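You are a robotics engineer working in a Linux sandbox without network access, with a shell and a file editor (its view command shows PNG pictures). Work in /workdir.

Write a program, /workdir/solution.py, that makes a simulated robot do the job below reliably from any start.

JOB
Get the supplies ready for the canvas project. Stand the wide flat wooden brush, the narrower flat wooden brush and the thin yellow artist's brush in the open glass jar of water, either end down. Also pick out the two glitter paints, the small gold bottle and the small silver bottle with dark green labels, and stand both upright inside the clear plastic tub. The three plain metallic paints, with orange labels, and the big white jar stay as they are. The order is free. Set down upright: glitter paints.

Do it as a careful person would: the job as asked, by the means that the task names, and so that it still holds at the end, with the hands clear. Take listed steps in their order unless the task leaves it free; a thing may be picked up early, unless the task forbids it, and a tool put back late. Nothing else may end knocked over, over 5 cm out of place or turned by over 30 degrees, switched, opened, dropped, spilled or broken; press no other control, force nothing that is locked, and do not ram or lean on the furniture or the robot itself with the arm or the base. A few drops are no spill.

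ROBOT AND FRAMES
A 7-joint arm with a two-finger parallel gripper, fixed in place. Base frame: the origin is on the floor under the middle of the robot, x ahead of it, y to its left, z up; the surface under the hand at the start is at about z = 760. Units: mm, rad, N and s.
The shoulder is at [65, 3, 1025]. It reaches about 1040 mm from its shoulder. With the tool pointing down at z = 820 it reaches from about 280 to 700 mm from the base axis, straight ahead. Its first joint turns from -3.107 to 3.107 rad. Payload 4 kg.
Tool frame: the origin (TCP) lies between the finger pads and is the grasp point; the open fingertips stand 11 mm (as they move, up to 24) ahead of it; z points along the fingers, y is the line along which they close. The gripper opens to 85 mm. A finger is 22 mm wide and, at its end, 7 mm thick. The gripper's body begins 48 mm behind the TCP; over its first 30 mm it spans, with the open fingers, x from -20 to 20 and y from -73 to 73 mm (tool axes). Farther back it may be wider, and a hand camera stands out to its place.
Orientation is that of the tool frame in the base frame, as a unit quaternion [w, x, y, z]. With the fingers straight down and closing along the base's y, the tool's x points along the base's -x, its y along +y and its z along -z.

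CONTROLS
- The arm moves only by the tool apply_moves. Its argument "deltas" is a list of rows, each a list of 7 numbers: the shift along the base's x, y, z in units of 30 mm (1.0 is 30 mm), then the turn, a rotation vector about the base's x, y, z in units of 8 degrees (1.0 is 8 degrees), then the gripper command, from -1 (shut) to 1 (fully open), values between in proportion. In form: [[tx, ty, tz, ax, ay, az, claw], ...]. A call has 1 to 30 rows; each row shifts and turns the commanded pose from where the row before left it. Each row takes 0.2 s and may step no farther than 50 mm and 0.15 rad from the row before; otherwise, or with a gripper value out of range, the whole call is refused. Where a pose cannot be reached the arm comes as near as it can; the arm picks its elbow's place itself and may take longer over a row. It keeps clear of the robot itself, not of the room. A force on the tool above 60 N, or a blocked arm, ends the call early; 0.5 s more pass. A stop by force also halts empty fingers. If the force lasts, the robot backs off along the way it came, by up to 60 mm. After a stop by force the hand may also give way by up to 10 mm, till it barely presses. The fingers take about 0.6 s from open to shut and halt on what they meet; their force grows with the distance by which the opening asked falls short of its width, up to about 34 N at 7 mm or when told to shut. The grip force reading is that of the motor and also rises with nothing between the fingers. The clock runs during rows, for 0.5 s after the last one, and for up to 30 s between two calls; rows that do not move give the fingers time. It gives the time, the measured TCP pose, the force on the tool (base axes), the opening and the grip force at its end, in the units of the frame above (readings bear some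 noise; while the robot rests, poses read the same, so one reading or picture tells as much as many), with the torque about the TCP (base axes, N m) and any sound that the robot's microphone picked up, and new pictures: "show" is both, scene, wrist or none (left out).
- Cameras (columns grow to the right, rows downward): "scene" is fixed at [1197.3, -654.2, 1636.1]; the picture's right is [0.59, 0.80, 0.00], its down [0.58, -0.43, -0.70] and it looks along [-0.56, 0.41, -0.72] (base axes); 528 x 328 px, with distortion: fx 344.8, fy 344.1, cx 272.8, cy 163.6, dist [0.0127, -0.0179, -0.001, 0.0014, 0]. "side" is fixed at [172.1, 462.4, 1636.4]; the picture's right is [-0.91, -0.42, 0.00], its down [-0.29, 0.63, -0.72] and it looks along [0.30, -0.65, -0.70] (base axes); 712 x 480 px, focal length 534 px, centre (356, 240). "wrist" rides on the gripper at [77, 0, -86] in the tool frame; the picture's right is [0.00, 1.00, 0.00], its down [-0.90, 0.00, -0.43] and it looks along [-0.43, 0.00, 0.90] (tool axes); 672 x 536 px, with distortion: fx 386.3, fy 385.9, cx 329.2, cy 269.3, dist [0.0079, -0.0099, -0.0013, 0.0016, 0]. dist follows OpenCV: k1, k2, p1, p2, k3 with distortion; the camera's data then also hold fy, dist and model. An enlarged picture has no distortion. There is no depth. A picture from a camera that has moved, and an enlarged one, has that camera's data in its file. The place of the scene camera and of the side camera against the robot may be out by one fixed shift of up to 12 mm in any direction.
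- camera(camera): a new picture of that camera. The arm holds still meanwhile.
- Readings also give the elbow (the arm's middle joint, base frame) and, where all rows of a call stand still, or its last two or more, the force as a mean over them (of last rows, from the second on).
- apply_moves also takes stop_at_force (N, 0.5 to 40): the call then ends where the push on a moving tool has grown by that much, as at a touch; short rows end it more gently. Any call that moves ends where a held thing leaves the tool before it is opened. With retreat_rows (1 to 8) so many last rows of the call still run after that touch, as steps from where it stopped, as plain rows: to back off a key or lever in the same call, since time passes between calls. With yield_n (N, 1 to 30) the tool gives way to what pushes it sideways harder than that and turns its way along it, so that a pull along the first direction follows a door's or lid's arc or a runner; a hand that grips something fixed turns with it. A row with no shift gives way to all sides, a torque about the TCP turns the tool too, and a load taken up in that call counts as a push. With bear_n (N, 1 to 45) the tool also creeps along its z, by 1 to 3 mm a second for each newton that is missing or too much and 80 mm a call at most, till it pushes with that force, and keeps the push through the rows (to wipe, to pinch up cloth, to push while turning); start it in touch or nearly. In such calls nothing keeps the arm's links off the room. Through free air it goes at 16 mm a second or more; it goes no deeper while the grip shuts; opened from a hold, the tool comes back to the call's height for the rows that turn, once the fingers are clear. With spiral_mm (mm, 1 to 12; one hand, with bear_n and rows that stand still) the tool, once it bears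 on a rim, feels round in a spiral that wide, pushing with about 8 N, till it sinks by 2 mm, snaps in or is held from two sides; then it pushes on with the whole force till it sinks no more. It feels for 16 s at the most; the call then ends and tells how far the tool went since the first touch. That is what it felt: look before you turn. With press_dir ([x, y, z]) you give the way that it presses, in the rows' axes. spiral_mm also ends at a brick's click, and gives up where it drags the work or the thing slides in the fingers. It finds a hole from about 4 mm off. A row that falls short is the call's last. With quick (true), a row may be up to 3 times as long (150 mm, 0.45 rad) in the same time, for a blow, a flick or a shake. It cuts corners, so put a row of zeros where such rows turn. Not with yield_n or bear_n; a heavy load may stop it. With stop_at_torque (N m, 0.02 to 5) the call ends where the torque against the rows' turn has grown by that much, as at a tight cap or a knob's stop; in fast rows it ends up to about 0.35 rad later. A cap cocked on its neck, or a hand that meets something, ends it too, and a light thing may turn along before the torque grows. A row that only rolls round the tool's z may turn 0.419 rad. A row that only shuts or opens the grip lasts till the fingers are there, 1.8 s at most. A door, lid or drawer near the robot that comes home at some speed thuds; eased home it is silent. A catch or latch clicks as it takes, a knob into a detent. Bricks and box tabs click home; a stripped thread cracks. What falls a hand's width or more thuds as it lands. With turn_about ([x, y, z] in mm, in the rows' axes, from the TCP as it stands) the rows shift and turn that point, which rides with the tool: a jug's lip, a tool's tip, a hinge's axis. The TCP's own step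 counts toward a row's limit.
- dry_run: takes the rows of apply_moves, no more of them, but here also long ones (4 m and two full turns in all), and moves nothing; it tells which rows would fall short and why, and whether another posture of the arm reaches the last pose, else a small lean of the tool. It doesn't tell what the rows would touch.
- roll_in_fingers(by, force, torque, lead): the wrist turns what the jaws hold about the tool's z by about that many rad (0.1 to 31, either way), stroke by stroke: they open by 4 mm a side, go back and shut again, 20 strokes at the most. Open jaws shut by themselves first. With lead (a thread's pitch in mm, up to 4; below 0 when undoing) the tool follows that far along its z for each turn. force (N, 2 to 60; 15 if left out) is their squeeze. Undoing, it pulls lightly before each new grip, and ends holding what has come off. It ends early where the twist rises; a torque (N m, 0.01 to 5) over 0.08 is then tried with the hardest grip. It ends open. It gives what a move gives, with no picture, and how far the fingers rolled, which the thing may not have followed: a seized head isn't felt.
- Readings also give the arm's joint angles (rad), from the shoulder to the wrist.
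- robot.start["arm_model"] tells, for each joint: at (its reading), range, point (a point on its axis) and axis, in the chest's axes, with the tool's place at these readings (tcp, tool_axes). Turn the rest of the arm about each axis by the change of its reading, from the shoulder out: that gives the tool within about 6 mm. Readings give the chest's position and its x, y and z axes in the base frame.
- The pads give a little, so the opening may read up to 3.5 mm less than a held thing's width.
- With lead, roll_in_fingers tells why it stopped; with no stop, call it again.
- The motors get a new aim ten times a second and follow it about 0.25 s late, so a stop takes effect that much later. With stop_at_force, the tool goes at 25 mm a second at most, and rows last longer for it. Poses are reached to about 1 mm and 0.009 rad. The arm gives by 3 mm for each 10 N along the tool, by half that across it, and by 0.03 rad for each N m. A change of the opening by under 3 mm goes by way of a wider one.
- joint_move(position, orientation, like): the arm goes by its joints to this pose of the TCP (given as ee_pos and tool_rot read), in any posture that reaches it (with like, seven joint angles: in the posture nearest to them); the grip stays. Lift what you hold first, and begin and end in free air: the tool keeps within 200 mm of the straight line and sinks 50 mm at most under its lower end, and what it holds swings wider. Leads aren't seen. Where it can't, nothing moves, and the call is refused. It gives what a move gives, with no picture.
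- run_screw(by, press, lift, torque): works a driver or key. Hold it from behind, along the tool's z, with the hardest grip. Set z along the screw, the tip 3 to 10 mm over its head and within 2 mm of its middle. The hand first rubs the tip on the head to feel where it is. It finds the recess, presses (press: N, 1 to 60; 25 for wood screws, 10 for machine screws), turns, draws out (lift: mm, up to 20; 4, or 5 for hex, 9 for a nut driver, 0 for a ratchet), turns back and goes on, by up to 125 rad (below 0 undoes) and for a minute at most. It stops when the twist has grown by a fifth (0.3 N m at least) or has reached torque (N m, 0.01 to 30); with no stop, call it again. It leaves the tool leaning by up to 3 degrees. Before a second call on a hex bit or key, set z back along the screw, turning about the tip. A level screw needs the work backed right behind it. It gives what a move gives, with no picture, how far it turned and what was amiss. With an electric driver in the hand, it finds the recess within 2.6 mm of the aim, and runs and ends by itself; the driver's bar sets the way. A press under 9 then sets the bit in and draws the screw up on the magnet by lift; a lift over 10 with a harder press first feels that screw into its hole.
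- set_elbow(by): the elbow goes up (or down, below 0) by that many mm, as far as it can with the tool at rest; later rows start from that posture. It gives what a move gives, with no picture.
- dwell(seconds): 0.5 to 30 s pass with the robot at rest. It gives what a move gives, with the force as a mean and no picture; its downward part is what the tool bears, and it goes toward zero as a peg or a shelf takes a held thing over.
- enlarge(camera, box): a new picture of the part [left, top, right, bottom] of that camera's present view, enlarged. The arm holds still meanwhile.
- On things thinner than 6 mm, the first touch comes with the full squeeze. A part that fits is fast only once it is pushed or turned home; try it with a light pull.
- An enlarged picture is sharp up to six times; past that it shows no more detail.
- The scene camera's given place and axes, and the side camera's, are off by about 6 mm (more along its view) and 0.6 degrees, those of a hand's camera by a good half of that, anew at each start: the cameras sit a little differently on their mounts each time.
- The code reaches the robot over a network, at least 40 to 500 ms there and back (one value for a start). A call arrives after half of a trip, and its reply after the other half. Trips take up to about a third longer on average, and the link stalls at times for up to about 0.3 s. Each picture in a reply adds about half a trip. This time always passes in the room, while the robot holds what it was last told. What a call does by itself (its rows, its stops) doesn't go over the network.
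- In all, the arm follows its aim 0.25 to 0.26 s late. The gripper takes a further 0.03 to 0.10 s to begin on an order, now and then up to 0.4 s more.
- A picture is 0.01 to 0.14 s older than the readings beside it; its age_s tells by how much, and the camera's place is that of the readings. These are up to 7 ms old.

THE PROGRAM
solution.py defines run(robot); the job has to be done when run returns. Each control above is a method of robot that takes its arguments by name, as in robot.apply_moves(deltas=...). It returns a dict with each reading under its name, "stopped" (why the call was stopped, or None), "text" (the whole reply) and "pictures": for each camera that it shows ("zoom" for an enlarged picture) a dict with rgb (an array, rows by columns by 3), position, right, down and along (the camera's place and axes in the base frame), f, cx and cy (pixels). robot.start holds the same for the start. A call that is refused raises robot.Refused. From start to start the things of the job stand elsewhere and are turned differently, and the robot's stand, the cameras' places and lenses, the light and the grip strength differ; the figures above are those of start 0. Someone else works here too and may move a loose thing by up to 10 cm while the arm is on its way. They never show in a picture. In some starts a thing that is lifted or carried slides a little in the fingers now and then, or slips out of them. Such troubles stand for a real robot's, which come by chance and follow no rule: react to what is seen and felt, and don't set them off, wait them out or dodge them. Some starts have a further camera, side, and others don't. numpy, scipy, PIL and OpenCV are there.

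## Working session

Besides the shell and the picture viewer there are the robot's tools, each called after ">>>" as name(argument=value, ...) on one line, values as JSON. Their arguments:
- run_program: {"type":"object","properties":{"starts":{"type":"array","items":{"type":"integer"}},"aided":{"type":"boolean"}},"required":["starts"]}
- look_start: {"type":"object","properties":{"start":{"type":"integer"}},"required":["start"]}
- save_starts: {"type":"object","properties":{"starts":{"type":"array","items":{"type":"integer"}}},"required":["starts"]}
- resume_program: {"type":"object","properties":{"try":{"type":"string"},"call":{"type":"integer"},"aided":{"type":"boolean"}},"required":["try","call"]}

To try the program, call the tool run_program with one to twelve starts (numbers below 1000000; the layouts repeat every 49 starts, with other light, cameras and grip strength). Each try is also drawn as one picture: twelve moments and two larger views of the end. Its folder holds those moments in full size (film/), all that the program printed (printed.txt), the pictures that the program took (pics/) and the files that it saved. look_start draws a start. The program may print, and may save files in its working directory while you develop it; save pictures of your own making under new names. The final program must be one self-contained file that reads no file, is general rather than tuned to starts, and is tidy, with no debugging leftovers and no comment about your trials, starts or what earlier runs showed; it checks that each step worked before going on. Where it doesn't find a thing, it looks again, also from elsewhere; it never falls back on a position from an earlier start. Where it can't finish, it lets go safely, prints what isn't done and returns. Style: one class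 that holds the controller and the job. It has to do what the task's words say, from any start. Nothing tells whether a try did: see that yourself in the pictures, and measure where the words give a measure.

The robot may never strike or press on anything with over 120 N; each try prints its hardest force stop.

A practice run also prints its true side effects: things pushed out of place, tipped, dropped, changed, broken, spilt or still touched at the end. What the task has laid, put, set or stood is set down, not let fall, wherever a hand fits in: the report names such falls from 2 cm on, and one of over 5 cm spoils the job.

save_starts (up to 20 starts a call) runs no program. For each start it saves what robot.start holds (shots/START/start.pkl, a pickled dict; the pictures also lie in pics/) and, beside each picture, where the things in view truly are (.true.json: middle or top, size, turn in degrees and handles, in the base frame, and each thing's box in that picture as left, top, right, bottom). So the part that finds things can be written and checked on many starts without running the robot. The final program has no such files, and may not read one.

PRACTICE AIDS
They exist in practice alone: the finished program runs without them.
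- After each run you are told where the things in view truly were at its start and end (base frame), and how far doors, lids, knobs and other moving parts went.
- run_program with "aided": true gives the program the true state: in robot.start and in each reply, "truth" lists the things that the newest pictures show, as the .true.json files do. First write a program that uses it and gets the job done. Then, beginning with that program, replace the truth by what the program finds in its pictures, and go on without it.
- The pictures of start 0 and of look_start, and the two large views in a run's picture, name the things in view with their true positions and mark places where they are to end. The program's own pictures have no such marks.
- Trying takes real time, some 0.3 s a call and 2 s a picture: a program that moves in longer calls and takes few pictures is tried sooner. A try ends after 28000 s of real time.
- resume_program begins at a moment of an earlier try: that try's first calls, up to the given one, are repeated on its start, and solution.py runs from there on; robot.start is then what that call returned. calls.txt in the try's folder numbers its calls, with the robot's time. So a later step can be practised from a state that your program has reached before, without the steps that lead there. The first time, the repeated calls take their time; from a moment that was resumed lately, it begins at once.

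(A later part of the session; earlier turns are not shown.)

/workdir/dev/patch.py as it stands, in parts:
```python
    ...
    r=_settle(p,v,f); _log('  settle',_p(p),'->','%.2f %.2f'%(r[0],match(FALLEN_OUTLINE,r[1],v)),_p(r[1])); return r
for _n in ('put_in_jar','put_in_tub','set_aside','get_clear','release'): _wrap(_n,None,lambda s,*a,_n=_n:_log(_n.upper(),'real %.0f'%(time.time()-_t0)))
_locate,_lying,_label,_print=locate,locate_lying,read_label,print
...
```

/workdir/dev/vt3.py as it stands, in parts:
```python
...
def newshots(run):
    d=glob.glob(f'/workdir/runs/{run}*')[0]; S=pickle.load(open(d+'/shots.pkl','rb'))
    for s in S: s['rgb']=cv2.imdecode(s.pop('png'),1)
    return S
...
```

>>> run_program(starts=[1046,1047,1048,1049,1050,1052,1053,1054,1055,1056,1057,1058])

```text
start 1046: the program ran to its end; ended at 659 s after 325 calls; force stops 0; side effects: none; picture: runs/025_start1046/film.png
truly, at the start (base frame, mm): wide chip brush middle [686.0, -132.0, 803.0], turned -10.0 degrees; rinsing jar middle [378.0, -50.0, 817.0], turned 42.0 degrees; round display stand middle [904.0, -66.0, 794.0], turned -90.0 degrees; narrow chip brush middle [682.0, -88.0, 806.0], turned -6.0 degrees; yellow artist brush middle [675.0, -64.0, 802.0], turned 0.0 degrees; gold glitter paint bottle middle [865.0, 43.0, 867.0], turned -93.0 degrees; clear mixing tub middle [843.0, -67.0, 854.0], turned -90.0 degrees; silver glitter paint bottle middle [889.0, 12.0, 867.0], turned -76.0 degrees; small white canvas middle [600.0, -575.0, 768.0], turned -90.0 degrees; white rag middle [718.0, -251.0, 770.0]
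truly, at the end (base frame, mm): wide chip brush middle [381.0, -70.0, 852.0], turned 99.0 degrees; rinsing jar middle [378.0, -50.0, 817.0], turned 42.0 degrees; round display stand middle [904.0, -66.0, 794.0], turned -90.0 degrees; narrow chip brush middle [380.0, -61.0, 852.0], turned 98.0 degrees; yellow artist brush middle [382.0, -46.0, 848.0], turned 102.0 degrees; gold glitter paint bottle middle [866.0, -70.0, 871.0], turned -60.0 degrees; clear mixing tub middle [843.0, -67.0, 854.0], turned -90.0 degrees; silver glitter paint bottle middle [821.0, -66.0, 871.0], turned -56.0 degrees; silver glitter paint flip lid middle [821.0, -66.0, 923.0], turned to -0.0 degrees (shut 0.0, open 150.0); black bottle cap middle [821.0, -66.0, 912.0], turned -56.0 degrees; gold glitter paint flip lid middle [866.0, -70.0, 923.0], turned to -0.0 degrees (shut 0.0, open 150.0); black bottle cap middle [866.0, -70.0, 912.0], turned -60.0 degrees; brown jar lid middle [961.0, -40.0, 945.0], turned -89.0 degrees; gold paint flip lid middle [911.0, -122.0, 919.0], turned to -0.0 degrees (shut 0.0, open 150.0); black bottle cap middle [911.0, -122.0, 908.0], turned -98.0 degrees; base paint jar middle [961.0, -40.0, 885.0], turned -89.0 degrees
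truly, parts that move: pearl paint flip lid turns from 0 (shut) to 150 (open) degrees: -0 at the start, -0 to -0 on the way, -0 at the end; gold paint flip lid turns from 0 (shut) to 150 (open) degrees: -0 at the start, -0 to -0 on the way, -0 at the end; silver paint flip lid turns from 0 (shut) to 150 (open) degrees: -0 at the start, -0 to -0 on the way, -0 at the end; silver glitter paint flip lid turns from 0 (shut) to 150 (open) degrees: -0 at the start, -0 to -0 on the way, -0 at the end; gold glitter paint flip lid turns from 0 (shut) to 150 (open) degrees: -0 at the start, -0 to -0 on the way, -0 at the end
Done.

start 1047: the program ran to its end; ended at 781 s after 326 calls; force stops 0; side effects: none; picture: runs/025_start1047/film.png
truly, at the start (base frame, mm): wide chip brush middle [686.0, -132.0, 803.0], turned -10.0 degrees; rinsing jar middle [316.0, -473.0, 817.0], turned -21.0 degrees; round display stand middle [904.0, -66.0, 794.0], turned -90.0 degrees; narrow chip brush middle [682.0, -88.0, 806.0], turned -6.0 degrees; yellow artist brush middle [675.0, -64.0, 802.0], turned 0.0 degrees; gold glitter paint bottle middle [865.0, 43.0, 867.0], turned -93.0 degrees; clear mixing tub middle [843.0, -67.0, 854.0], turned -90.0 degrees; silver glitter paint bottle middle [889.0, 12.0, 867.0], turned -76.0 degrees
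truly, at the end (base frame, mm): wide chip brush middle [310.0, -493.0, 852.0], turned 72.0 degrees; rinsing jar middle [316.0, -473.0, 817.0], turned -21.0 degrees; round display stand middle [904.0, -65.0, 794.0], turned -90.0 degrees; narrow chip brush middle [312.0, -484.0, 851.0], turned 71.0 degrees; yellow artist brush middle [318.0, -470.0, 847.0], turned 71.0 degrees; gold glitter paint bottle middle [866.0, -68.0, 871.0], turned -60.0 degrees; clear mixing tub middle [843.0, -67.0, 854.0], turned -90.0 degrees; silver glitter paint bottle middle [822.0, -65.0, 871.0], turned -57.0 degrees; silver glitter paint flip lid middle [822.0, -65.0, 923.0], turned to -0.0 degrees (shut 0.0, open 150.0); black bottle cap middle [822.0, -65.0, 912.0], turned -57.0 degrees; gold glitter paint flip lid middle [866.0, -68.0, 923.0], turned to -0.0 degrees (shut 0.0, open 150.0); black bottle cap middle [866.0, -68.0, 912.0], turned -60.0 degrees; brown jar lid middle [961.0, -40.0, 945.0], turned -89.0 degrees; gold paint flip lid middle [911.0, -122.0, 919.0], turned to -0.0 degrees (shut 0.0, open 150.0); black bottle cap middle [911.0, -122.0, 908.0], turned -98.0 degrees; base paint jar middle [961.0, -40.0, 885.0], turned -89.0 degrees
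truly, parts that move: pearl paint flip lid turns from 0 (shut) to 150 (open) degrees: -0 at the start, -0 to -0 on the way, -0 at the end; gold paint flip lid turns from 0 (shut) to 150 (open) degrees: -0 at the start, -0 to -0 on the way, -0 at the end; silver paint flip lid turns from 0 (shut) to 150 (open) degrees: -0 at the start, -0 to -0 on the way, -0 at the end; silver glitter paint flip lid turns from 0 (shut) to 150 (open) degrees: -0 at the start, -0 to -0 on the way, -0 at the end; gold glitter paint flip lid turns from 0 (shut) to 150 (open) degrees: -0 at the start, -0 to -0 on the way, -0 at the end
Done.

start 1048: the program crashed; ended at 1075 s after 506 calls; force stops 0; side effects: silver glitter tipped; silver glitter is still touched; drop cloth is still touched; silver glitter was dropped, not set down; silver glitter paint bottle was let fall 7 cm into its place; picture: runs/025_start1048/film.png
truly, at the start (base frame, mm): wide chip brush middle [686.0, -132.0, 803.0], turned -10.0 degrees; rinsing jar middle [353.0, -309.0, 817.0], turned -18.0 degrees; round display stand middle [904.0, -66.0, 794.0], turned -90.0 degrees; narrow chip brush middle [682.0, -88.0, 806.0], turned -6.0 degrees; yellow artist brush middle [675.0, -64.0, 802.0], turned 0.0 degrees; gold glitter paint bottle middle [865.0, 43.0, 867.0], turned -93.0 degrees; clear mixing tub middle [843.0, -67.0, 854.0], turned -90.0 degrees; silver glitter paint bottle middle [889.0, 12.0, 867.0], turned -76.0 degrees; drop cloth middle [643.0, -91.0, 763.0]
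truly, at the end (base frame, mm): wide chip brush middle [347.0, -328.0, 852.0], turned 73.0 degrees; rinsing jar middle [353.0, -309.0, 817.0], turned -18.0 degrees; round display stand middle [904.0, -66.0, 794.0], turned -90.0 degrees; narrow chip brush middle [349.0, -319.0, 852.0], turned 73.0 degrees; yellow artist brush middle [354.0, -305.0, 847.0], turned 73.0 degrees; gold glitter paint bottle middle [864.0, -68.0, 871.0], turned -61.0 degrees; clear mixing tub middle [843.0, -67.0, 854.0], turned -90.0 degrees; silver glitter paint bottle middle [545.0, -65.0, 789.0], turned -176.0 degrees; black bottle cap middle [548.0, -106.0, 788.0], turned -176.0 degrees; silver glitter paint flip lid middle [549.0, -117.0, 788.0], turned to -0.0 degrees (shut 0.0, open 150.0); drop cloth middle [628.0, -89.0, 765.0]; zip bag middle [711.0, 19.0, 779.0]; white rag middle [708.0, -240.0, 770.0]; black bottle cap middle [864.0, -68.0, 912.0], turned -61.0 degrees; gold glitter paint flip lid middle [864.0, -68.0, 923.0], turned to -0.0 degrees (shut 0.0, open 150.0); pearl paint bottle middle [886.0, -168.0, 867.0], turned -86.0 degrees
truly, parts that move: pearl paint flip lid turns from 0 (shut) to 150 (open) degrees: -0 at the start, -0 to -0 on the way, -0 at the end; gold paint flip lid turns from 0 (shut) to 150 (open) degrees: -0 at the start, -0 to -0 on the way, -0 at the end; silver paint flip lid turns from 0 (shut) to 150 (open) degrees: -0 at the start, -0 to -0 on the way, -0 at the end; silver glitter paint flip lid turns from 0 (shut) to 150 (open) degrees: -0 at the start, -0 to -0 on the way, -0 at the end; gold glitter paint flip lid turns from 0 (shut) to 150 (open) degrees: -0 at the start, -0 to -0 on the way, -0 at the end
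Setback: the paint bottle slipped out of the fingers
Setback: the paint bottle slipped out of the fingers
Setback: the paint bottle slipped out of the fingers
Setback: a move ended early (stopped in row 3: the held thing left the tool; the commanded pose is now the measured one)
Traceback (most recent call last):
  File "solution.py", line 1178, in persist
    if step(*arguments):
       ~~~~^^^^^^^^^^^^
  File "solution.py", line 1152, in stand_glitter
    self.pick_bottle(pose, grasp)
    ~~~~~~~~~~~~~~~~^^^^^^^^^^^^^
  File "solution.py", line 1087, in pick_bottle
    self.pick(BOTTLE, pose, grasp, min(7, 48.5 - grasp.hold[0]) if is_upright(pose) else 4)
    ~~~~~~~~~^^^^^^^^^^^^^^^^^^^^^^^^^^^^^^^^^^^^^^^^^^^^^^^^^^^^^^^^^^^^^^^^^^^^^^^^^^^^^^
  File "solution.py", line 1216, in f
    r=orig(self,*a,**k)
  File "solution.py", line 806, in pick
    self.go(lifted(shifted(self.aim, grasp.slant), 50), step=15)
    ~~~~~~~^^^^^^^^^^^^^^^^^^^^^^^^^^^^^^^^^^^^^^^^^^^^^^^^^^^^^
  File "solution.py", line 730, in go
    raise RuntimeError(f"a move ended early ({halt})")
RuntimeError: a move ended early (stopped in row 3: the held thing left the tool; the commanded pose is now the measured one)

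During handling of the above exception, another exception occurred:

Traceback (most recent call last):
  File "solution.py", line 1285, in run
    try: job.run()
         ~~~~~~~^^
  File "solution.py", line 1195, in run
    if not self.persist(14, self.stand_glitter):
           ~~~~~~~~~~~~^^^^^^^^^^^^^^^^^^^^^^^^
  File "solution.py", line 1183, in persist
    self.get_clear()
    ~~~~~~~~~~~~~~^^
  File "solution.py", line 1216, in f
    r=orig(self,*a,**k)
  File "solution.py", line 1167, in get_clear
    self.set_aside(where_taken=attempt > 0)
    ~~~~~~~~~~~~~~^^^^^^^^^^^^^^^^^^^^^^^^^
  File "solution.py", line 1215, in f
    if before: before(self,*a,**k)
               ~~~~~~^^^^^^^^^^^^^
TypeError: <lambda>() got an unexpected keyword argument 'where_taken'

start 1049: the program ran to its end; ended at 750 s after 325 calls; force stops 0; side effects: none; picture: runs/025_start1049/film.png
truly, at the start (base frame, mm): wide chip brush middle [686.0, -182.0, 803.0], turned -10.0 degrees; rinsing jar middle [280.0, -439.0, 817.0], turned -123.0 degrees; round display stand middle [904.0, -116.0, 794.0], turned -90.0 degrees; narrow chip brush middle [682.0, -138.0, 806.0], turned -6.0 degrees; yellow artist brush middle [675.0, -114.0, 802.0], turned 0.0 degrees; gold glitter paint bottle middle [865.0, -7.0, 867.0], turned -93.0 degrees; clear mixing tub middle [843.0, -117.0, 854.0], turned -90.0 degrees; silver glitter paint bottle middle [889.0, -38.0, 867.0], turned -76.0 degrees; zip bag middle [723.0, -18.0, 789.0]; drop cloth middle [643.0, -141.0, 763.0]
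truly, at the end (base frame, mm): wide chip brush middle [271.0, -457.0, 852.0], turned 64.0 degrees; rinsing jar middle [280.0, -439.0, 817.0], turned -123.0 degrees; round display stand middle [904.0, -116.0, 794.0], turned -90.0 degrees; narrow chip brush middle [273.0, -448.0, 851.0], turned 63.0 degrees; yellow artist brush middle [284.0, -437.0, 847.0], turned 65.0 degrees; gold glitter paint bottle middle [865.0, -120.0, 871.0], turned -66.0 degrees; clear mixing tub middle [843.0, -117.0, 854.0], turned -90.0 degrees; silver glitter paint bottle middle [822.0, -115.0, 871.0], turned -61.0 degrees; silver glitter paint flip lid middle [821.0, -115.0, 923.0], turned to -0.0 degrees (shut 0.0, open 150.0); black bottle cap middle [822.0, -115.0, 912.0], turned -61.0 degrees; gold glitter paint flip lid middle [865.0, -120.0, 923.0], turned to -0.0 degrees (shut 0.0, open 150.0); black bottle cap middle [865.0, -120.0, 912.0], turned -66.0 degrees; brown jar lid middle [961.0, -90.0, 945.0], turned -89.0 degrees; gold paint flip lid middle [911.0, -172.0, 919.0], turned to -0.0 degrees (shut 0.0, open 150.0); black bottle cap middle [911.0, -172.0, 908.0], turned -98.0 degrees; base paint jar middle [961.0, -90.0, 885.0], turned -89.0 degrees
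truly, parts that move: pearl paint flip lid turns from 0 (shut) to 150 (open) degrees: -0 at the start, -0 to -0 on the way, -0 at the end; gold paint flip lid turns from 0 (shut) to 150 (open) degrees: -0 at the start, -0 to -0 on the way, -0 at the end; silver paint flip lid turns from 0 (shut) to 150 (open) degrees: -0 at the start, -0 to -0 on the way, -0 at the end; silver glitter paint flip lid turns from 0 (shut) to 150 (open) degrees: -0 at the start, -0 to -0 on the way, -0 at the end; gold glitter paint flip lid turns from 0 (shut) to 150 (open) degrees: -0 at the start, -0 to -0 on the way, -0 at the end
Done.

start 1050: the program ran to its end; ended at 687 s after 325 calls; force stops 0; side effects: none; picture: runs/025_start1050/film.png
truly, at the start (base frame, mm): wide chip brush middle [686.0, -132.0, 803.0], turned -10.0 degrees; rinsing jar middle [293.0, -372.0, 817.0], turned 74.0 degrees; round display stand middle [904.0, -66.0, 794.0], turned -90.0 degrees; narrow chip brush middle [682.0, -88.0, 806.0], turned -6.0 degrees; yellow artist brush middle [675.0, -64.0, 802.0], turned 0.0 degrees; gold glitter paint bottle middle [865.0, 43.0, 867.0], turned -93.0 degrees; clear mixing tub middle [843.0, -67.0, 854.0], turned -90.0 degrees; silver glitter paint bottle middle [889.0, 12.0, 867.0], turned -76.0 degrees; drop cloth middle [643.0, -90.0, 763.0]
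truly, at the end (base frame, mm): wide chip brush middle [288.0, -392.0, 853.0], turned 69.0 degrees; rinsing jar middle [293.0, -372.0, 817.0], turned 74.0 degrees; round display stand middle [904.0, -66.0, 794.0], turned -90.0 degrees; narrow chip brush middle [286.0, -382.0, 852.0], turned 68.0 degrees; yellow artist brush middle [293.0, -368.0, 847.0], turned 64.0 degrees; gold glitter paint bottle middle [866.0, -69.0, 871.0], turned -60.0 degrees; clear mixing tub middle [843.0, -67.0, 854.0], turned -90.0 degrees; silver glitter paint bottle middle [822.0, -65.0, 871.0], turned -56.0 degrees; silver glitter paint flip lid middle [822.0, -65.0, 923.0], turned to -0.0 degrees (shut 0.0, open 150.0); black bottle cap middle [822.0, -65.0, 912.0], turned -56.0 degrees; gold glitter paint flip lid middle [865.0, -69.0, 923.0], turned to -0.0 degrees (shut 0.0, open 150.0); black bottle cap middle [866.0, -69.0, 912.0], turned -60.0 degrees; brown jar lid middle [961.0, -40.0, 945.0], turned -89.0 degrees; gold paint flip lid middle [911.0, -122.0, 919.0], turned to -0.0 degrees (shut 0.0, open 150.0); black bottle cap middle [911.0, -122.0, 908.0], turned -98.0 degrees; base paint jar middle [961.0, -40.0, 885.0], turned -89.0 degrees
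truly, parts that move: pearl paint flip lid turns from 0 (shut) to 150 (open) degrees: -0 at the start, -0 to -0 on the way, -0 at the end; gold paint flip lid turns from 0 (shut) to 150 (open) degrees: -0 at the start, -0 to -0 on the way, -0 at the end; silver paint flip lid turns from 0 (shut) to 150 (open) degrees: -0 at the start, -0 to -0 on the way, -0 at the end; silver glitter paint flip lid turns from 0 (shut) to 150 (open) degrees: -0 at the start, -0 to -0 on the way, -0 at the end; gold glitter paint flip lid turns from 0 (shut) to 150 (open) degrees: -0 at the start, -0 to -0 on the way, -0 at the end
Done.

start 1052: the program ran to its end; ended at 694 s after 326 calls; force stops 0; side effects: none; picture: runs/025_start1052/film.png
truly, at the start (base frame, mm): wide chip brush middle [686.0, -132.0, 803.0], turned -10.0 degrees; rinsing jar middle [385.0, -392.0, 817.0], turned 45.0 degrees; round display stand middle [904.0, -66.0, 794.0], turned -90.0 degrees; narrow chip brush middle [682.0, -88.0, 806.0], turned -6.0 degrees; yellow artist brush middle [675.0, -64.0, 802.0], turned 0.0 degrees; gold glitter paint bottle middle [865.0, 43.0, 867.0], turned -93.0 degrees; clear mixing tub middle [843.0, -67.0, 854.0], turned -90.0 degrees; silver glitter paint bottle middle [889.0, 12.0, 867.0], turned -76.0 degrees
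truly, at the end (base frame, mm): wide chip brush middle [382.0, -412.0, 852.0], turned 82.0 degrees; rinsing jar middle [385.0, -392.0, 817.0], turned 45.0 degrees; round display stand middle [904.0, -66.0, 794.0], turned -90.0 degrees; narrow chip brush middle [383.0, -403.0, 851.0], turned 81.0 degrees; yellow artist brush middle [386.0, -389.0, 847.0], turned 80.0 degrees; gold glitter paint bottle middle [866.0, -69.0, 871.0], turned -60.0 degrees; clear mixing tub middle [843.0, -67.0, 854.0], turned -90.0 degrees; silver glitter paint bottle middle [822.0, -65.0, 871.0], turned -57.0 degrees; silver glitter paint flip lid middle [822.0, -65.0, 923.0], turned to -0.0 degrees (shut 0.0, open 150.0); black bottle cap middle [822.0, -65.0, 912.0], turned -57.0 degrees; gold glitter paint flip lid middle [865.0, -69.0, 923.0], turned to -0.0 degrees (shut 0.0, open 150.0); black bottle cap middle [866.0, -69.0, 912.0], turned -60.0 degrees; brown jar lid middle [961.0, -40.0, 945.0], turned -89.0 degrees; gold paint flip lid middle [911.0, -122.0, 919.0], turned to -0.0 degrees (shut 0.0, open 150.0); black bottle cap middle [911.0, -122.0, 908.0], turned -98.0 degrees; base paint jar middle [961.0, -40.0, 885.0], turned -89.0 degrees
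truly, parts that move: pearl paint flip lid turns from 0 (shut) to 150 (open) degrees: -0 at the start, -0 to -0 on the way, -0 at the end; gold paint flip lid turns from 0 (shut) to 150 (open) degrees: -0 at the start, -0 to -0 on the way, -0 at the end; silver paint flip lid turns from 0 (shut) to 150 (open) degrees: -0 at the start, -0 to -0 on the way, -0 at the end; silver glitter paint flip lid turns from 0 (shut) to 150 (open) degrees: -0 at the start, -0 to -0 on the way, -0 at the end; gold glitter paint flip lid turns from 0 (shut) to 150 (open) degrees: -0 at the start, -0 to -0 on the way, -0 at the end
Done.

start 1053: the program ran to its end; ended at 730 s after 347 calls; force stops 0; side effects: none; picture: runs/025_start1053/film.png
truly, at the start (base frame, mm): wide chip brush middle [686.0, -132.0, 803.0], turned -10.0 degrees; rinsing jar middle [337.0, -383.0, 817.0], turned -15.0 degrees; round display stand middle [904.0, -66.0, 794.0], turned -90.0 degrees; narrow chip brush middle [682.0, -88.0, 806.0], turned -6.0 degrees; yellow artist brush middle [675.0, -64.0, 802.0], turned 0.0 degrees; gold glitter paint bottle middle [865.0, 43.0, 867.0], turned -93.0 degrees; clear mixing tub middle [843.0, -67.0, 854.0], turned -90.0 degrees; silver glitter paint bottle middle [889.0, 12.0, 867.0], turned -76.0 degrees
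truly, at the end (base frame, mm): wide chip brush middle [330.0, -402.0, 852.0], turned 73.0 degrees; rinsing jar middle [337.0, -383.0, 817.0], turned -15.0 degrees; round display stand middle [904.0, -66.0, 794.0], turned -90.0 degrees; narrow chip brush middle [333.0, -394.0, 851.0], turned 73.0 degrees; yellow artist brush middle [341.0, -381.0, 848.0], turned 77.0 degrees; gold glitter paint bottle middle [866.0, -69.0, 871.0], turned -61.0 degrees; clear mixing tub middle [843.0, -67.0, 854.0], turned -90.0 degrees; silver glitter paint bottle middle [821.0, -63.0, 871.0], turned -56.0 degrees; silver glitter paint flip lid middle [821.0, -63.0, 923.0], turned to -0.0 degrees (shut 0.0, open 150.0); black bottle cap middle [821.0, -63.0, 912.0], turned -56.0 degrees; gold glitter paint flip lid middle [865.0, -69.0, 923.0], turned to -0.0 degrees (shut 0.0, open 150.0); black bottle cap middle [866.0, -69.0, 912.0], turned -61.0 degrees; brown jar lid middle [961.0, -40.0, 945.0], turned -89.0 degrees; gold paint flip lid middle [911.0, -122.0, 919.0], turned to -0.0 degrees (shut 0.0, open 150.0); black bottle cap middle [911.0, -122.0, 908.0], turned -98.0 degrees; base paint jar middle [961.0, -40.0, 885.0], turned -89.0 degrees
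truly, parts that move: pearl paint flip lid turns from 0 (shut) to 150 (open) degrees: -0 at the start, -0 to -0 on the way, -0 at the end; gold paint flip lid turns from 0 (shut) to 150 (open) degrees: -0 at the start, -0 to -0 on the way, -0 at the end; silver paint flip lid turns from 0 (shut) to 150 (open) degrees: -0 at the start, -0 to -0 on the way, -0 at the end; silver glitter paint flip lid turns from 0 (shut) to 150 (open) degrees: -0 at the start, -0 to -0 on the way, -0 at the end; gold glitter paint flip lid turns from 0 (shut) to 150 (open) degrees: -0 at the start, -0 to -0 on the way, -0 at the end
Done.

start 1054: the program ran to its end; ended at 718 s after 326 calls; force stops 0; side effects: none; picture: runs/025_start1054/film.png
truly, at the start (base frame, mm): wide chip brush middle [686.0, -132.0, 803.0], turned -10.0 degrees; rinsing jar middle [310.0, -494.0, 817.0], turned 109.0 degrees; round display stand middle [904.0, -66.0, 794.0], turned -90.0 degrees; narrow chip brush middle [682.0, -88.0, 806.0], turned -6.0 degrees; yellow artist brush middle [675.0, -64.0, 802.0], turned 0.0 degrees; gold glitter paint bottle middle [865.0, 43.0, 867.0], turned -93.0 degrees; clear mixing tub middle [843.0, -67.0, 854.0], turned -90.0 degrees; silver glitter paint bottle middle [889.0, 12.0, 867.0], turned -76.0 degrees
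truly, at the end (base frame, mm): wide chip brush middle [303.0, -513.0, 852.0], turned 72.0 degrees; rinsing jar middle [310.0, -494.0, 817.0], turned 109.0 degrees; round display stand middle [904.0, -66.0, 794.0], turned -90.0 degrees; narrow chip brush middle [307.0, -505.0, 851.0], turned 71.0 degrees; yellow artist brush middle [311.0, -491.0, 847.0], turned 72.0 degrees; gold glitter paint bottle middle [866.0, -69.0, 871.0], turned -60.0 degrees; clear mixing tub middle [843.0, -67.0, 854.0], turned -90.0 degrees; silver glitter paint bottle middle [823.0, -65.0, 871.0], turned -56.0 degrees; silver glitter paint flip lid middle [823.0, -65.0, 923.0], turned to -0.0 degrees (shut 0.0, open 150.0); black bottle cap middle [823.0, -65.0, 912.0], turned -56.0 degrees; gold glitter paint flip lid middle [866.0, -69.0, 923.0], turned to -0.0 degrees (shut 0.0, open 150.0); black bottle cap middle [866.0, -69.0, 912.0], turned -60.0 degrees; brown jar lid middle [961.0, -40.0, 945.0], turned -89.0 degrees; gold paint flip lid middle [911.0, -122.0, 919.0], turned to -0.0 degrees (shut 0.0, open 150.0); black bottle cap middle [911.0, -122.0, 908.0], turned -98.0 degrees; base paint jar middle [961.0, -40.0, 885.0], turned -89.0 degrees
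truly, parts that move: pearl paint flip lid turns from 0 (shut) to 150 (open) degrees: -0 at the start, -0 to -0 on the way, -0 at the end; gold paint flip lid turns from 0 (shut) to 150 (open) degrees: -0 at the start, -0 to -0 on the way, -0 at the end; silver paint flip lid turns from 0 (shut) to 150 (open) degrees: -0 at the start, -0 to -0 on the way, -0 at the end; silver glitter paint flip lid turns from 0 (shut) to 150 (open) degrees: -0 at the start, -0 to -0 on the way, -0 at the end; gold glitter paint flip lid turns from 0 (shut) to 150 (open) degrees: -0 at the start, -0 to -0 on the way, -0 at the end
Done.

start 1055: the program ran to its end; ended at 722 s after 325 calls; force stops 0; side effects: none; picture: runs/025_start1055/film.png
truly, at the start (base frame, mm): wide chip brush middle [427.0, -543.0, 803.0], turned -55.0 degrees; rinsing jar middle [11.0, -493.0, 817.0], turned 178.0 degrees; round display stand middle [628.0, -650.0, 794.0], turned -135.0 degrees; narrow chip brush middle [455.0, -509.0, 806.0], turned -51.0 degrees; yellow artist brush middle [467.0, -487.0, 802.0], turned -45.0 degrees; gold glitter paint bottle middle [678.0, -546.0, 867.0], turned -138.0 degrees; clear mixing tub middle [585.0, -608.0, 854.0], turned -135.0 degrees; silver glitter paint bottle middle [673.0, -585.0, 867.0], turned -121.0 degrees
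truly, at the end (base frame, mm): wide chip brush middle [-7.0, -503.0, 852.0], turned 32.0 degrees; rinsing jar middle [11.0, -493.0, 817.0], turned 178.0 degrees; round display stand middle [628.0, -650.0, 794.0], turned -135.0 degrees; narrow chip brush middle [6.0, -507.0, 853.0], turned 48.0 degrees; yellow artist brush middle [14.0, -490.0, 847.0], turned 32.0 degrees; gold glitter paint bottle middle [600.0, -623.0, 871.0], turned -100.0 degrees; clear mixing tub middle [585.0, -608.0, 854.0], turned -135.0 degrees; silver glitter paint bottle middle [571.0, -593.0, 871.0], turned -101.0 degrees; silver glitter paint flip lid middle [571.0, -593.0, 923.0], turned to -0.0 degrees (shut 0.0, open 150.0); black bottle cap middle [571.0, -593.0, 912.0], turned -101.0 degrees; gold glitter paint flip lid middle [600.0, -623.0, 923.0], turned to -0.0 degrees (shut 0.0, open 150.0); black bottle cap middle [600.0, -623.0, 912.0], turned -100.0 degrees; brown jar lid middle [687.0, -672.0, 945.0], turned -134.0 degrees; gold paint flip lid middle [593.0, -695.0, 919.0], turned to -0.0 degrees (shut 0.0, open 150.0); black bottle cap middle [593.0, -695.0, 908.0], turned -143.0 degrees; base paint jar middle [687.0, -672.0, 885.0], turned -134.0 degrees
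truly, parts that move: pearl paint flip lid turns from 0 (shut) to 150 (open) degrees: -0 at the start, -0 to -0 on the way, -0 at the end; gold paint flip lid turns from 0 (shut) to 150 (open) degrees: -0 at the start, -0 to -0 on the way, -0 at the end; silver paint flip lid turns from 0 (shut) to 150 (open) degrees: -0 at the start, -0 to -0 on the way, -0 at the end; silver glitter paint flip lid turns from 0 (shut) to 150 (open) degrees: -0 at the start, -0 to -0 on the way, -0 at the end; gold glitter paint flip lid turns from 0 (shut) to 150 (open) degrees: -0 at the start, -0 to -0 on the way, -0 at the end
Done.

start 1056: the program ran to its end; ended at 637 s after 325 calls; force stops 0; side effects: none; picture: runs/025_start1056/film.png
truly, at the start (base frame, mm): wide chip brush middle [686.0, -132.0, 803.0], turned -10.0 degrees; rinsing jar middle [337.0, -373.0, 817.0], turned 52.0 degrees; round display stand middle [904.0, -66.0, 794.0], turned -90.0 degrees; narrow chip brush middle [682.0, -88.0, 806.0], turned -6.0 degrees; yellow artist brush middle [675.0, -64.0, 802.0], turned 0.0 degrees; gold glitter paint bottle middle [865.0, 43.0, 867.0], turned -93.0 degrees; clear mixing tub middle [843.0, -67.0, 854.0], turned -90.0 degrees; silver glitter paint bottle middle [889.0, 12.0, 867.0], turned -76.0 degrees
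truly, at the end (base frame, mm): wide chip brush middle [328.0, -391.0, 852.0], turned 67.0 degrees; rinsing jar middle [337.0, -373.0, 817.0], turned 52.0 degrees; round display stand middle [904.0, -66.0, 794.0], turned -90.0 degrees; narrow chip brush middle [332.0, -383.0, 852.0], turned 67.0 degrees; yellow artist brush middle [342.0, -371.0, 847.0], turned 70.0 degrees; gold glitter paint bottle middle [866.0, -68.0, 871.0], turned -60.0 degrees; clear mixing tub middle [843.0, -67.0, 854.0], turned -90.0 degrees; silver glitter paint bottle middle [823.0, -66.0, 871.0], turned -56.0 degrees; silver glitter paint flip lid middle [823.0, -66.0, 923.0], turned to -0.0 degrees (shut 0.0, open 150.0); black bottle cap middle [823.0, -66.0, 912.0], turned -56.0 degrees; gold glitter paint flip lid middle [866.0, -68.0, 923.0], turned to -0.0 degrees (shut 0.0, open 150.0); black bottle cap middle [866.0, -68.0, 912.0], turned -60.0 degrees; brown jar lid middle [961.0, -40.0, 945.0], turned -89.0 degrees; gold paint flip lid middle [911.0, -122.0, 919.0], turned to -0.0 degrees (shut 0.0, open 150.0); black bottle cap middle [911.0, -122.0, 908.0], turned -98.0 degrees; base paint jar middle [961.0, -40.0, 885.0], turned -89.0 degrees
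truly, parts that move: pearl paint flip lid turns from 0 (shut) to 150 (open) degrees: -0 at the start, -0 to -0 on the way, -0 at the end; gold paint flip lid turns from 0 (shut) to 150 (open) degrees: -0 at the start, -0 to -0 on the way, -0 at the end; silver paint flip lid turns from 0 (shut) to 150 (open) degrees: -0 at the start, -0 to -0 on the way, -0 at the end; silver glitter paint flip lid turns from 0 (shut) to 150 (open) degrees: -0 at the start, -0 to -0 on the way, -0 at the end; gold glitter paint flip lid turns from 0 (shut) to 150 (open) degrees: -0 at the start, -0 to -0 on the way, -0 at the end
Done.

start 1057: the program ran to its end; ended at 738 s after 325 calls; force stops 0; side effects: none; picture: runs/025_start1057/film.png
truly, at the start (base frame, mm): wide chip brush middle [686.0, -32.0, 803.0], turned -10.0 degrees; rinsing jar middle [262.0, -399.0, 817.0], turned -150.0 degrees; round display stand middle [904.0, 34.0, 794.0], turned -90.0 degrees; narrow chip brush middle [682.0, 12.0, 806.0], turned -6.0 degrees; yellow artist brush middle [675.0, 36.0, 802.0], turned 0.0 degrees; gold glitter paint bottle middle [865.0, 143.0, 867.0], turned -93.0 degrees; clear mixing tub middle [843.0, 33.0, 854.0], turned -90.0 degrees; silver glitter paint bottle middle [889.0, 112.0, 867.0], turned -76.0 degrees
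truly, at the end (base frame, mm): wide chip brush middle [251.0, -416.0, 852.0], turned 59.0 degrees; rinsing jar middle [262.0, -399.0, 817.0], turned -150.0 degrees; round display stand middle [904.0, 34.0, 794.0], turned -90.0 degrees; narrow chip brush middle [256.0, -408.0, 852.0], turned 59.0 degrees; yellow artist brush middle [265.0, -396.0, 847.0], turned 58.0 degrees; gold glitter paint bottle middle [866.0, 35.0, 871.0], turned -55.0 degrees; clear mixing tub middle [843.0, 33.0, 854.0], turned -90.0 degrees; silver glitter paint bottle middle [822.0, 33.0, 871.0], turned -56.0 degrees; silver glitter paint flip lid middle [822.0, 32.0, 923.0], turned to -0.0 degrees (shut 0.0, open 150.0); black bottle cap middle [822.0, 33.0, 912.0], turned -56.0 degrees; gold glitter paint flip lid middle [866.0, 35.0, 923.0], turned to -0.0 degrees (shut 0.0, open 150.0); black bottle cap middle [866.0, 35.0, 912.0], turned -55.0 degrees; brown jar lid middle [961.0, 60.0, 945.0], turned -89.0 degrees; gold paint flip lid middle [911.0, -22.0, 919.0], turned to -0.0 degrees (shut 0.0, open 150.0); black bottle cap middle [911.0, -22.0, 908.0], turned -98.0 degrees; pearl paint flip lid middle [885.0, -68.0, 919.0], turned to -0.0 degrees (shut 0.0, open 150.0)
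truly, parts that move: pearl paint flip lid turns from 0 (shut) to 150 (open) degrees: -0 at the start, -0 to -0 on the way, -0 at the end; gold paint flip lid turns from 0 (shut) to 150 (open) degrees: -0 at the start, -0 to -0 on the way, -0 at the end; silver paint flip lid turns from 0 (shut) to 150 (open) degrees: -0 at the start, -0 to -0 on the way, -0 at the end; silver glitter paint flip lid turns from 0 (shut) to 150 (open) degrees: -0 at the start, -0 to -0 on the way, -0 at the end; gold glitter paint flip lid turns from 0 (shut) to 150 (open) degrees: -0 at the start, -0 to -0 on the way, -0 at the end
Done.

start 1058: the program ran to its end; ended at 667 s after 326 calls; force stops 0; side effects: none; picture: runs/025_start1058/film.png
truly, at the start (base frame, mm): wide chip brush middle [686.0, -82.0, 803.0], turned -10.0 degrees; rinsing jar middle [308.0, -166.0, 817.0], turned 87.0 degrees; round display stand middle [904.0, -16.0, 794.0], turned -90.0 degrees; narrow chip brush middle [682.0, -38.0, 806.0], turned -6.0 degrees; yellow artist brush middle [675.0, -14.0, 802.0], turned 0.0 degrees; gold glitter paint bottle middle [865.0, 93.0, 867.0], turned -93.0 degrees; clear mixing tub middle [843.0, -17.0, 854.0], turned -90.0 degrees; silver glitter paint bottle middle [889.0, 62.0, 867.0], turned -76.0 degrees
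truly, at the end (base frame, mm): wide chip brush middle [302.0, -186.0, 853.0], turned 77.0 degrees; rinsing jar middle [308.0, -166.0, 817.0], turned 87.0 degrees; round display stand middle [904.0, -16.0, 794.0], turned -90.0 degrees; narrow chip brush middle [306.0, -177.0, 851.0], turned 74.0 degrees; yellow artist brush middle [310.0, -163.0, 847.0], turned 74.0 degrees; gold glitter paint bottle middle [866.0, -16.0, 871.0], turned -55.0 degrees; clear mixing tub middle [843.0, -17.0, 854.0], turned -90.0 degrees; silver glitter paint bottle middle [822.0, -16.0, 871.0], turned -61.0 degrees; silver glitter paint flip lid middle [822.0, -16.0, 923.0], turned to -0.0 degrees (shut 0.0, open 150.0); black bottle cap middle [822.0, -16.0, 912.0], turned -61.0 degrees; gold glitter paint flip lid middle [866.0, -16.0, 923.0], turned to -0.0 degrees (shut 0.0, open 150.0); black bottle cap middle [866.0, -16.0, 912.0], turned -55.0 degrees; brown jar lid middle [961.0, 10.0, 945.0], turned -89.0 degrees; gold paint flip lid middle [911.0, -72.0, 919.0], turned to -0.0 degrees (shut 0.0, open 150.0); black bottle cap middle [911.0, -72.0, 908.0], turned -98.0 degrees; base paint jar middle [961.0, 10.0, 885.0], turned -89.0 degrees
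truly, parts that move: pearl paint flip lid turns from 0 (shut) to 150 (open) degrees: -0 at the start, -0 to -0 on the way, -0 at the end; gold paint flip lid turns from 0 (shut) to 150 (open) degrees: -0 at the start, -0 to -0 on the way, -0 at the end; silver paint flip lid turns from 0 (shut) to 150 (open) degrees: -0 at the start, -0 to -0 on the way, -0 at the end; silver glitter paint flip lid turns from 0 (shut) to 150 (open) degrees: -0 at the start, -0 to -0 on the way, -0 at the end; gold glitter paint flip lid turns from 0 (shut) to 150 (open) degrees: -0 at the start, -0 to -0 on the way, -0 at the end
Done.
```

```bash
cd /workdir; sed -i 's/lambda s,\*a,_n=_n:/lambda s,*a,_n=_n,**k:/' dev/patch.py; awk '/^STAND/{f=1} f' runs/025_start1048/log.txt | grep -A6 "^PICK\|^FALLEN" | grep -v "shot\|locate\|label\|^--" | sed 's/  */ /g; s/q \[[^]]*\] //' | cut -c1-190 | head -70
```

```text
PICK paint bottle [864. 42.5 872. ] [ 0 -90 0] room 8.1 open 38 hold [39. 0.87 13. ] hand [857.3 47.6 921. ] [-37 -40 0]
 mv [857.3 47.6 951. ] [-37 -40 0] err [1.3 0.7 0.4] w 38.3 g 0.1 t 523.8 {'stop_at_force': 6} 
 mv [857.3 47.6 921. ] [-37 -40 0] err [0.5 0.6 0.2] w 38.3 g 0.1 t 526.6 {'stop_at_force': 3} 
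 mv [857.3 47.6 921. ] [-37 -40 0] err [0.5 0.6 0.1] w 28.3 g 44.7 t 527.8 
 mv [857.3 47.6 971. ] [-37 -40 0] err [ 0.3 -0.5 2.5] w 28.3 g 45.2 t 529.2 
PUT_IN_TUB real 1300
 mv [ 857.3 47.6 1043.2] [-37 -40 0] err [2. 1.2 1. ] w 28.3 g 44.8 t 530.9 
PICK paint bottle [888.4 11. 872. ] [ 0 -90 0] room 7.9 open 38 hold [39. 0.96 13. ] hand [881.1 12.3 921.6] [ -9 -35 0]
 mv [881.1 12.3 951.6] [ -9 -35 0] err [-0.6 -0.4 -0.6] w 37.7 g 0.1 t 593.7 {'stop_at_force': 6} 
 mv [881.1 12.3 921.6] [ -9 -35 0] err [-0.5 1.1 1.4] w 37.7 g 0.1 t 596.5 {'stop_at_force': 3} 
 mv [881.1 12.3 921.6] [ -9 -35 0] err [-0.5 1.1 1.7] w 28.1 g 44.6 t 597.7 
 mv [881.1 12.3 971.6] [ -9 -35 0] err [-0.9 -0.5 2.4] w 28.1 g 44.5 t 599.1 
PUT_IN_TUB real 1432
PRINT Setback: the paint bottle slipped out of the fingers
FALLEN [928.6 54.7 838.5] [51 0 0]
 mv [ 864.1 -29.3 1000.5] [ 3 -35 0] err [ 0.2 0.9 -1.1] w 45.8 g 0.1 t 711.9 
 mv [ 864.1 -29.3 1080. ] [ 3 -35 0] err [-0.8 -0.9 2.7] w 45.8 g 0.0 t 713.3 
 jm [ 869.7 59.5 1080. ] [ 59 -18 -25] err [ 0.1 -0.2 -0.1] w 45.8 g 0.1 t 716.2 
 mv [911.1 62.8 930.6] [ 59 -18 -25] err [ 1.2 -0.2 1.7] w 45.8 g 0.1 t 718.7 
 mv [911.1 62.8 930.6] [ 59 -18 -25] err [ 0.9 0.7 -0.8] w 45.8 g 0.0 t 719.7 
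PICK paint bottle [928.6 54.7 838.5] [51 0 0] room 0.4 open 46 hold [12. -0.35 19. ] hand [926.5 63.6 854.8] [ 59 -18 -25]
 mv [911.1 62.8 880.6] [ 59 -18 -25] err [-0.2 0.9 -0.7] w 45.8 g 0.0 t 722.9 {'stop_at_force': 6} 
 mv [926.5 63.6 854.8] [ 59 -18 -25] err [-1. -1.5 0.2] w 45.8 g 0.2 t 725.8 {'stop_at_force': 3} stopped in row 10: the force on the tool changed b
 mv [925. 62.1 855.9] [ 59 -18 -25] err [-0.4 1.3 0.5] w 45.8 g 0.0 t 726.6 
 mv [925. 62.1 855.9] [ 59 -18 -25] err [0. 1. 0.9] w 34.1 g 44.8 t 727.8 
 mv [929.4 72.1 905.9] [ 59 -18 -25] err [-0.1 1.4 0.6] w 34.1 g 44.3 t 729.2 
SET_ASIDE real 1652
FALLEN [546.4 -36.9 782.6] [269 5 0]
 mv [ 500.5 -120. 1002.9] [ -5 -28 0] err [-0.5 0.7 0.7] w 46.0 g 0.0 t 838.6 
 mv [ 500.5 -120. 1080. ] [ -5 -28 0] err [ 0.5 -0.1 1.2] w 46.0 g 0.0 t 839.9 
 jm [ 545.5 -80.9 1080. ] [-91 45 0] err [-0.1 0.4 0.3] w 46.0 g 0.0 t 844.9 
 mv [545.5 -80.9 863.1] [-91 45 0] err [ 2.7 0.4 -1.8] w 46.0 g 0.1 t 847.8 
 mv [545.5 -80.9 863.1] [-91 45 0] err [ 2.6 0.4 -1.6] w 46.0 g 0.0 t 848.8 
PICK paint bottle [546.4 -36.9 782.6] [269 5 0] room 18.0 open 46 hold [12. 0.7 15. ] hand [545.9 -59.5 792. ] [-91 45 0]
 mv [545.5 -80.9 813.1] [-91 45 0] err [0.4 0.6 0.6] w 46.0 g 0.0 t 852.2 {'stop_at_force': 6} 
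 mv [545.9 -59.5 792. ] [-91 45 0] err [ 0.2 -0. -0.6] w 46.0 g 0.1 t 854.8 {'stop_at_force': 3} 
 mv [545.9 -59.5 792. ] [-91 45 0] err [-0.3 -0. 0.4] w 34.8 g 45.0 t 856.0 
 mv [545.9 -59.5 842. ] [-91 45 0] err [ 0.6 -0.2 0.4] w 34.8 g 44.7 t 857.4 
PUT_IN_TUB real 1927
PRINT Setback: the paint bottle slipped out of the fingers
FALLEN [544.7 -65.8 778.2] [270 -7 0]
 mv [ 491.1 -134.7 1002.9] [ -6 -28 0] err [-0.7 -3. 0.5] w 46.0 g 0.0 t 949.3 
 mv [ 491.1 -134.7 1080. ] [ -6 -28 0] err [ 1.4 -1.1 -0.8] w 46.0 g 0.0 t 950.6 
 jm [ 545. -102.4 1080. ] [-90 33 0] err [-0.2 -0.1 0. ] w 46.0 g 0.0 t 955.8 
 mv [ 545. -102.4 867.2] [-90 33 0] err [ 0.1 -0.7 -0.5] w 46.0 g 0.1 t 958.7 
 mv [ 545. -102.4 867.2] [-90 33 0] err [ 0.1 -0.8 -0.4] w 46.0 g 0.1 t 959.7 
PICK paint bottle [544.7 -65.8 778.2] [270 -7 0] room 27.3 open 46 hold [12. 0.7 15. ] hand [544.8 -86. 792.2] [-90 33 0]
 mv [ 545. -102.4 817.2] [-90 33 0] err [0.1 0.3 0.6] w 46.0 g 0.1 t 963.0 {'stop_at_force': 6} 
 mv [544.8 -86. 792.2] [-90 33 0] err [ 0.6 -0.1 -0.7] w 46.0 g 0.0 t 965.8 {'stop_at_force': 3} 
 mv [544.8 -86. 792.2] [-90 33 0] err [ 0.6 -0.4 -0.2] w 34.7 g 43.9 t 967.0 
PRINT Setback: the paint bottle slipped out of the fingers
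GET_CLEAR real 2235
 mv [ 544.1 -87.2 1080. ] [-90 33 0] err [-0.3 -0.6 0.2] w 0.1 g 36.4 t 970.9 
FALLEN [543.9 -70.4 781.1] [274 7 0]
 mv [ 489.3 -159.4 1002.9] [ -9 -28 0] err [0.9 0.8 0.1] w 45.9 g 0.0 t 1055.8 
 mv [ 489.3 -159.4 1080. ] [ -9 -28 0] err [1.2 0.3 0.2] w 45.9 g 0.1 t 1057.1 
 jm [ 547. -114.9 1080. ] [-86 47 0] err [-0. 0.3 -0.3] w 45.9 g 0.1 t 1062.2 
 mv [ 547. -114.9 860.7] [-86 47 0] err [-0.1 -0.9 -0.1] w 45.9 g 0.1 t 1065.1 
 mv [ 547. -114.9 860.7] [-86 47 0] err [-0.1 -1.1 0.6] w 45.9 g 0.0 t 1066.1 
PICK paint bottle [543.9 -70.4 781.1] [274 7 0] room 19.3 open 46 hold [12. 0.7 15. ] hand [545.5 -93.1 790.1] [-86 47 0]
 mv [ 547. -114.9 810.7] [-86 47 0] err [-0.8 -0.1 0.9] w 45.9 g 0.1 t 1069.3 {'stop_at_force': 6} 
 mv [545.5 -93.1 790.1] [-86 47 0] err [0.9 0.1 0.3] w 45.9 g 0.1 t 1072.1 {'stop_at_force': 3} 
 mv [545.5 -93.1 790.1] [-86 47 0] err [0.9 0.3 0. ] w 34.4 g 43.6 t 1073.5 
 mv [545.5 -93.1 840.1] [-86 47 0] err [ 1.6 -0.2 -39.4] w 34.4 g 44.9 t 1074.5 stopped in row 3: the held thing left the tool; th
PRINT Setback: a move ended early (stopped in row 3: the held thing left the tool; the commanded pose is now the measured one)
GET_CLEAR real 2439
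```

View /workdir/runs/025_start1048/film.png

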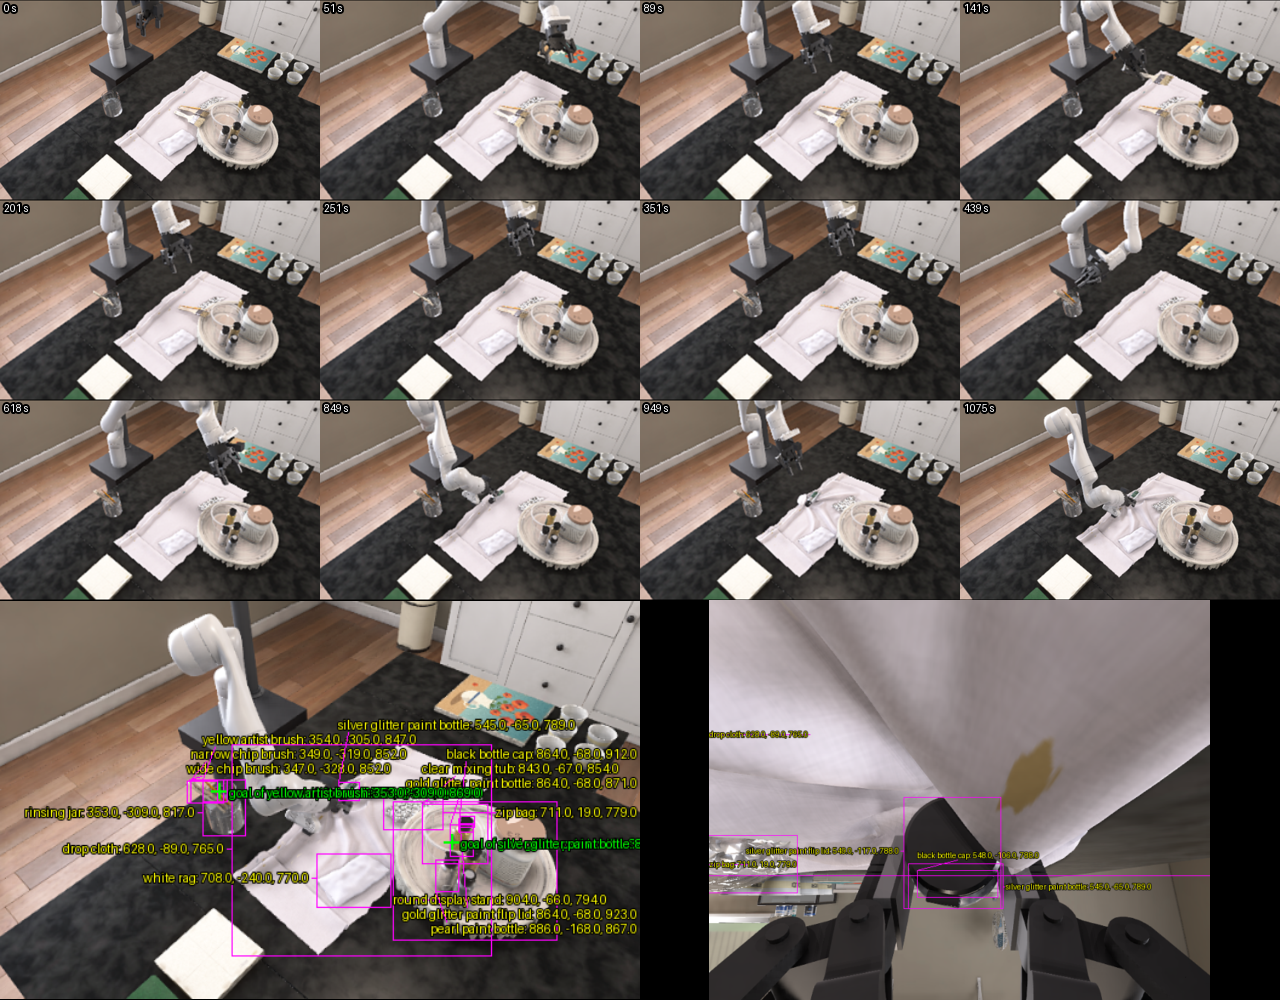

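```bash
cd /workdir; grep -n "shot\|^PICK\|^FALLEN\|^PRINT\|^SET_AS" runs/025_start1048/log.txt | awk -F: '{print $2}' | tr '\n' ' ' | sed 's/  */ /g; s/shot //g' | sed 's/PICK paint bottle[^r]*room/\nPICK/g' | tail -6 | cut -c1-260; awk '/^SET_ASIDE/{f=1} f' runs/025_start1048/log.txt | head -12 | sed 's/  */ /g; s/q \[[^]]*\] //' | cut -c1-170; tail -n +1 runs/025_start1048/calls.txt | awk -F'[ :]+' '{print}' | grep -n "85[6-9]\.\|86[0-3]\.\|96[7-9]\." | cut -c1-260 | head; ls runs/025_start1048/film
```

```text
PICK 8.1 open 38 hold [39. 0.87 13. ] hand [857.3 47.6 921. ] [-37 -40 0] 41 42 43 44 45 46 47 48 
PICK 7.9 open 38 hold [39. 0.96 13. ] hand [881.1 12.3 921.6] [ -9 -35 0] PRINT Setback 49 50 51 52 53 54 55 56 57 58 FALLEN [928.6 54.7 838.5] [51 0 0] 59 
PICK 0.4 open 46 hold [12. -0.35 19. ] hand [926.5 63.6 854.8] [ 59 -18 -25] SET_ASIDE real 1652 60 61 62 63 64 65 66 67 FALLEN [546.4 -36.9 782.6] [269 5 0] 68 
PICK 18.0 open 46 hold [12. 0.7 15. ] hand [545.9 -59.5 792. ] [-91 45 0] PRINT Setback 69 70 71 72 73 74 75 76 FALLEN [544.7 -65.8 778.2] [270 -7 0] 77 
PICK 27.3 open 46 hold [12. 0.7 15. ] hand [544.8 -86. 792.2] [-90 33 0] PRINT Setback 78 79 80 81 82 83 84 85 FALLEN [543.9 -70.4 781.1] [274 7 0] 86 
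PICK 19.3 open 46 hold [12. 0.7 15. ] hand [545.5 -93.1 790.1] [-86 47 0] PRINT Setback 
SET_ASIDE real 1652
 mv [ 870.1 66.8 1080. ] [ 59 -18 -25] err [-2.5 2.3 -1.1] w 34.1 g 45.1 t 731.0 
 mv [550.1 -45. 910. ] [-94 -20 0] err [-2.2 -1.1 1.4] w 34.1 g 44.8 t 737.5 
 mv [550.1 -45. 830. ] [-94 -20 0] err [ 0.9 2.5 -0.1] w 34.1 g 45.0 t 741.3 {'stop_at_force': 4} 
 mv [550.1 -45. 788. ] [-94 -20 0] err [-0.7 1.4 9.2] w 34.1 g 44.9 t 744.7 {'stop_at_force': 2} stopped in row 14: the force on the tool changed b
RELEASE real 1702
 mv [549.4 -43.6 797.2] [-94 -20 0] err [ 0.7 0.5 -0.1] w 43.9 g 0.0 t 745.9 
 mv [549.4 -43.6 867.2] [-94 -20 0] err [ 1.2 1.5 -0.1] w 43.9 g 0.1 t 747.5 
 mv [ 549.4 -43.6 1080. ] [-94 -20 0] err [1.2 1.8 2.2] w 43.9 g 0.1 t 749.6 
 mv [ 549.4 -43.6 1080. ] [-94 -20 0] err [1.3 1.9 1.9] w 85.2 g 0.1 t 751.0 
 jm [ 772.6 -165.3 1080. ] [ 37 -63 0] err [ 0.1 -0.4 -0.2] w 85.2 g 0.0 t 759.9 
 mv [ 772.6 -165.3 1022.1] [ 37 -63 0] err [ 2.1 -1.8 0.8] w 85.2 g 0.1 t 761.9 
413:413 856.0 s apply_moves
414:414 857.4 s apply_moves
415:415 859.8 s apply_moves
416:416 860.5 s apply_moves
417:417 862.2 s apply_moves
459:459 967.0 s apply_moves
460:460 968.9 s apply_moves
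00_0s.png
01_51s.png
02_89s.png
03_141s.png
04_201s.png
05_251s.png
06_351s.png
07_439s.png
08_618s.png
09_849s.png
10_949s.png
11_1075s.png
```

```bash
cd /workdir/dev; cat > t_x.py <<'E'
from vt3 import *
S=newshots('025_start1048')
ims=[cv2.resize(S[i]['rgb'],None,fx=.7,fy=.7) for i in (66,68,75,77,84,86)]
cv2.imwrite('a.png',np.vstack([np.hstack(ims[:3]),np.hstack(ims[3:])])[...,::-1])
E
python3 t_x.py
```

```text
(no output)
```

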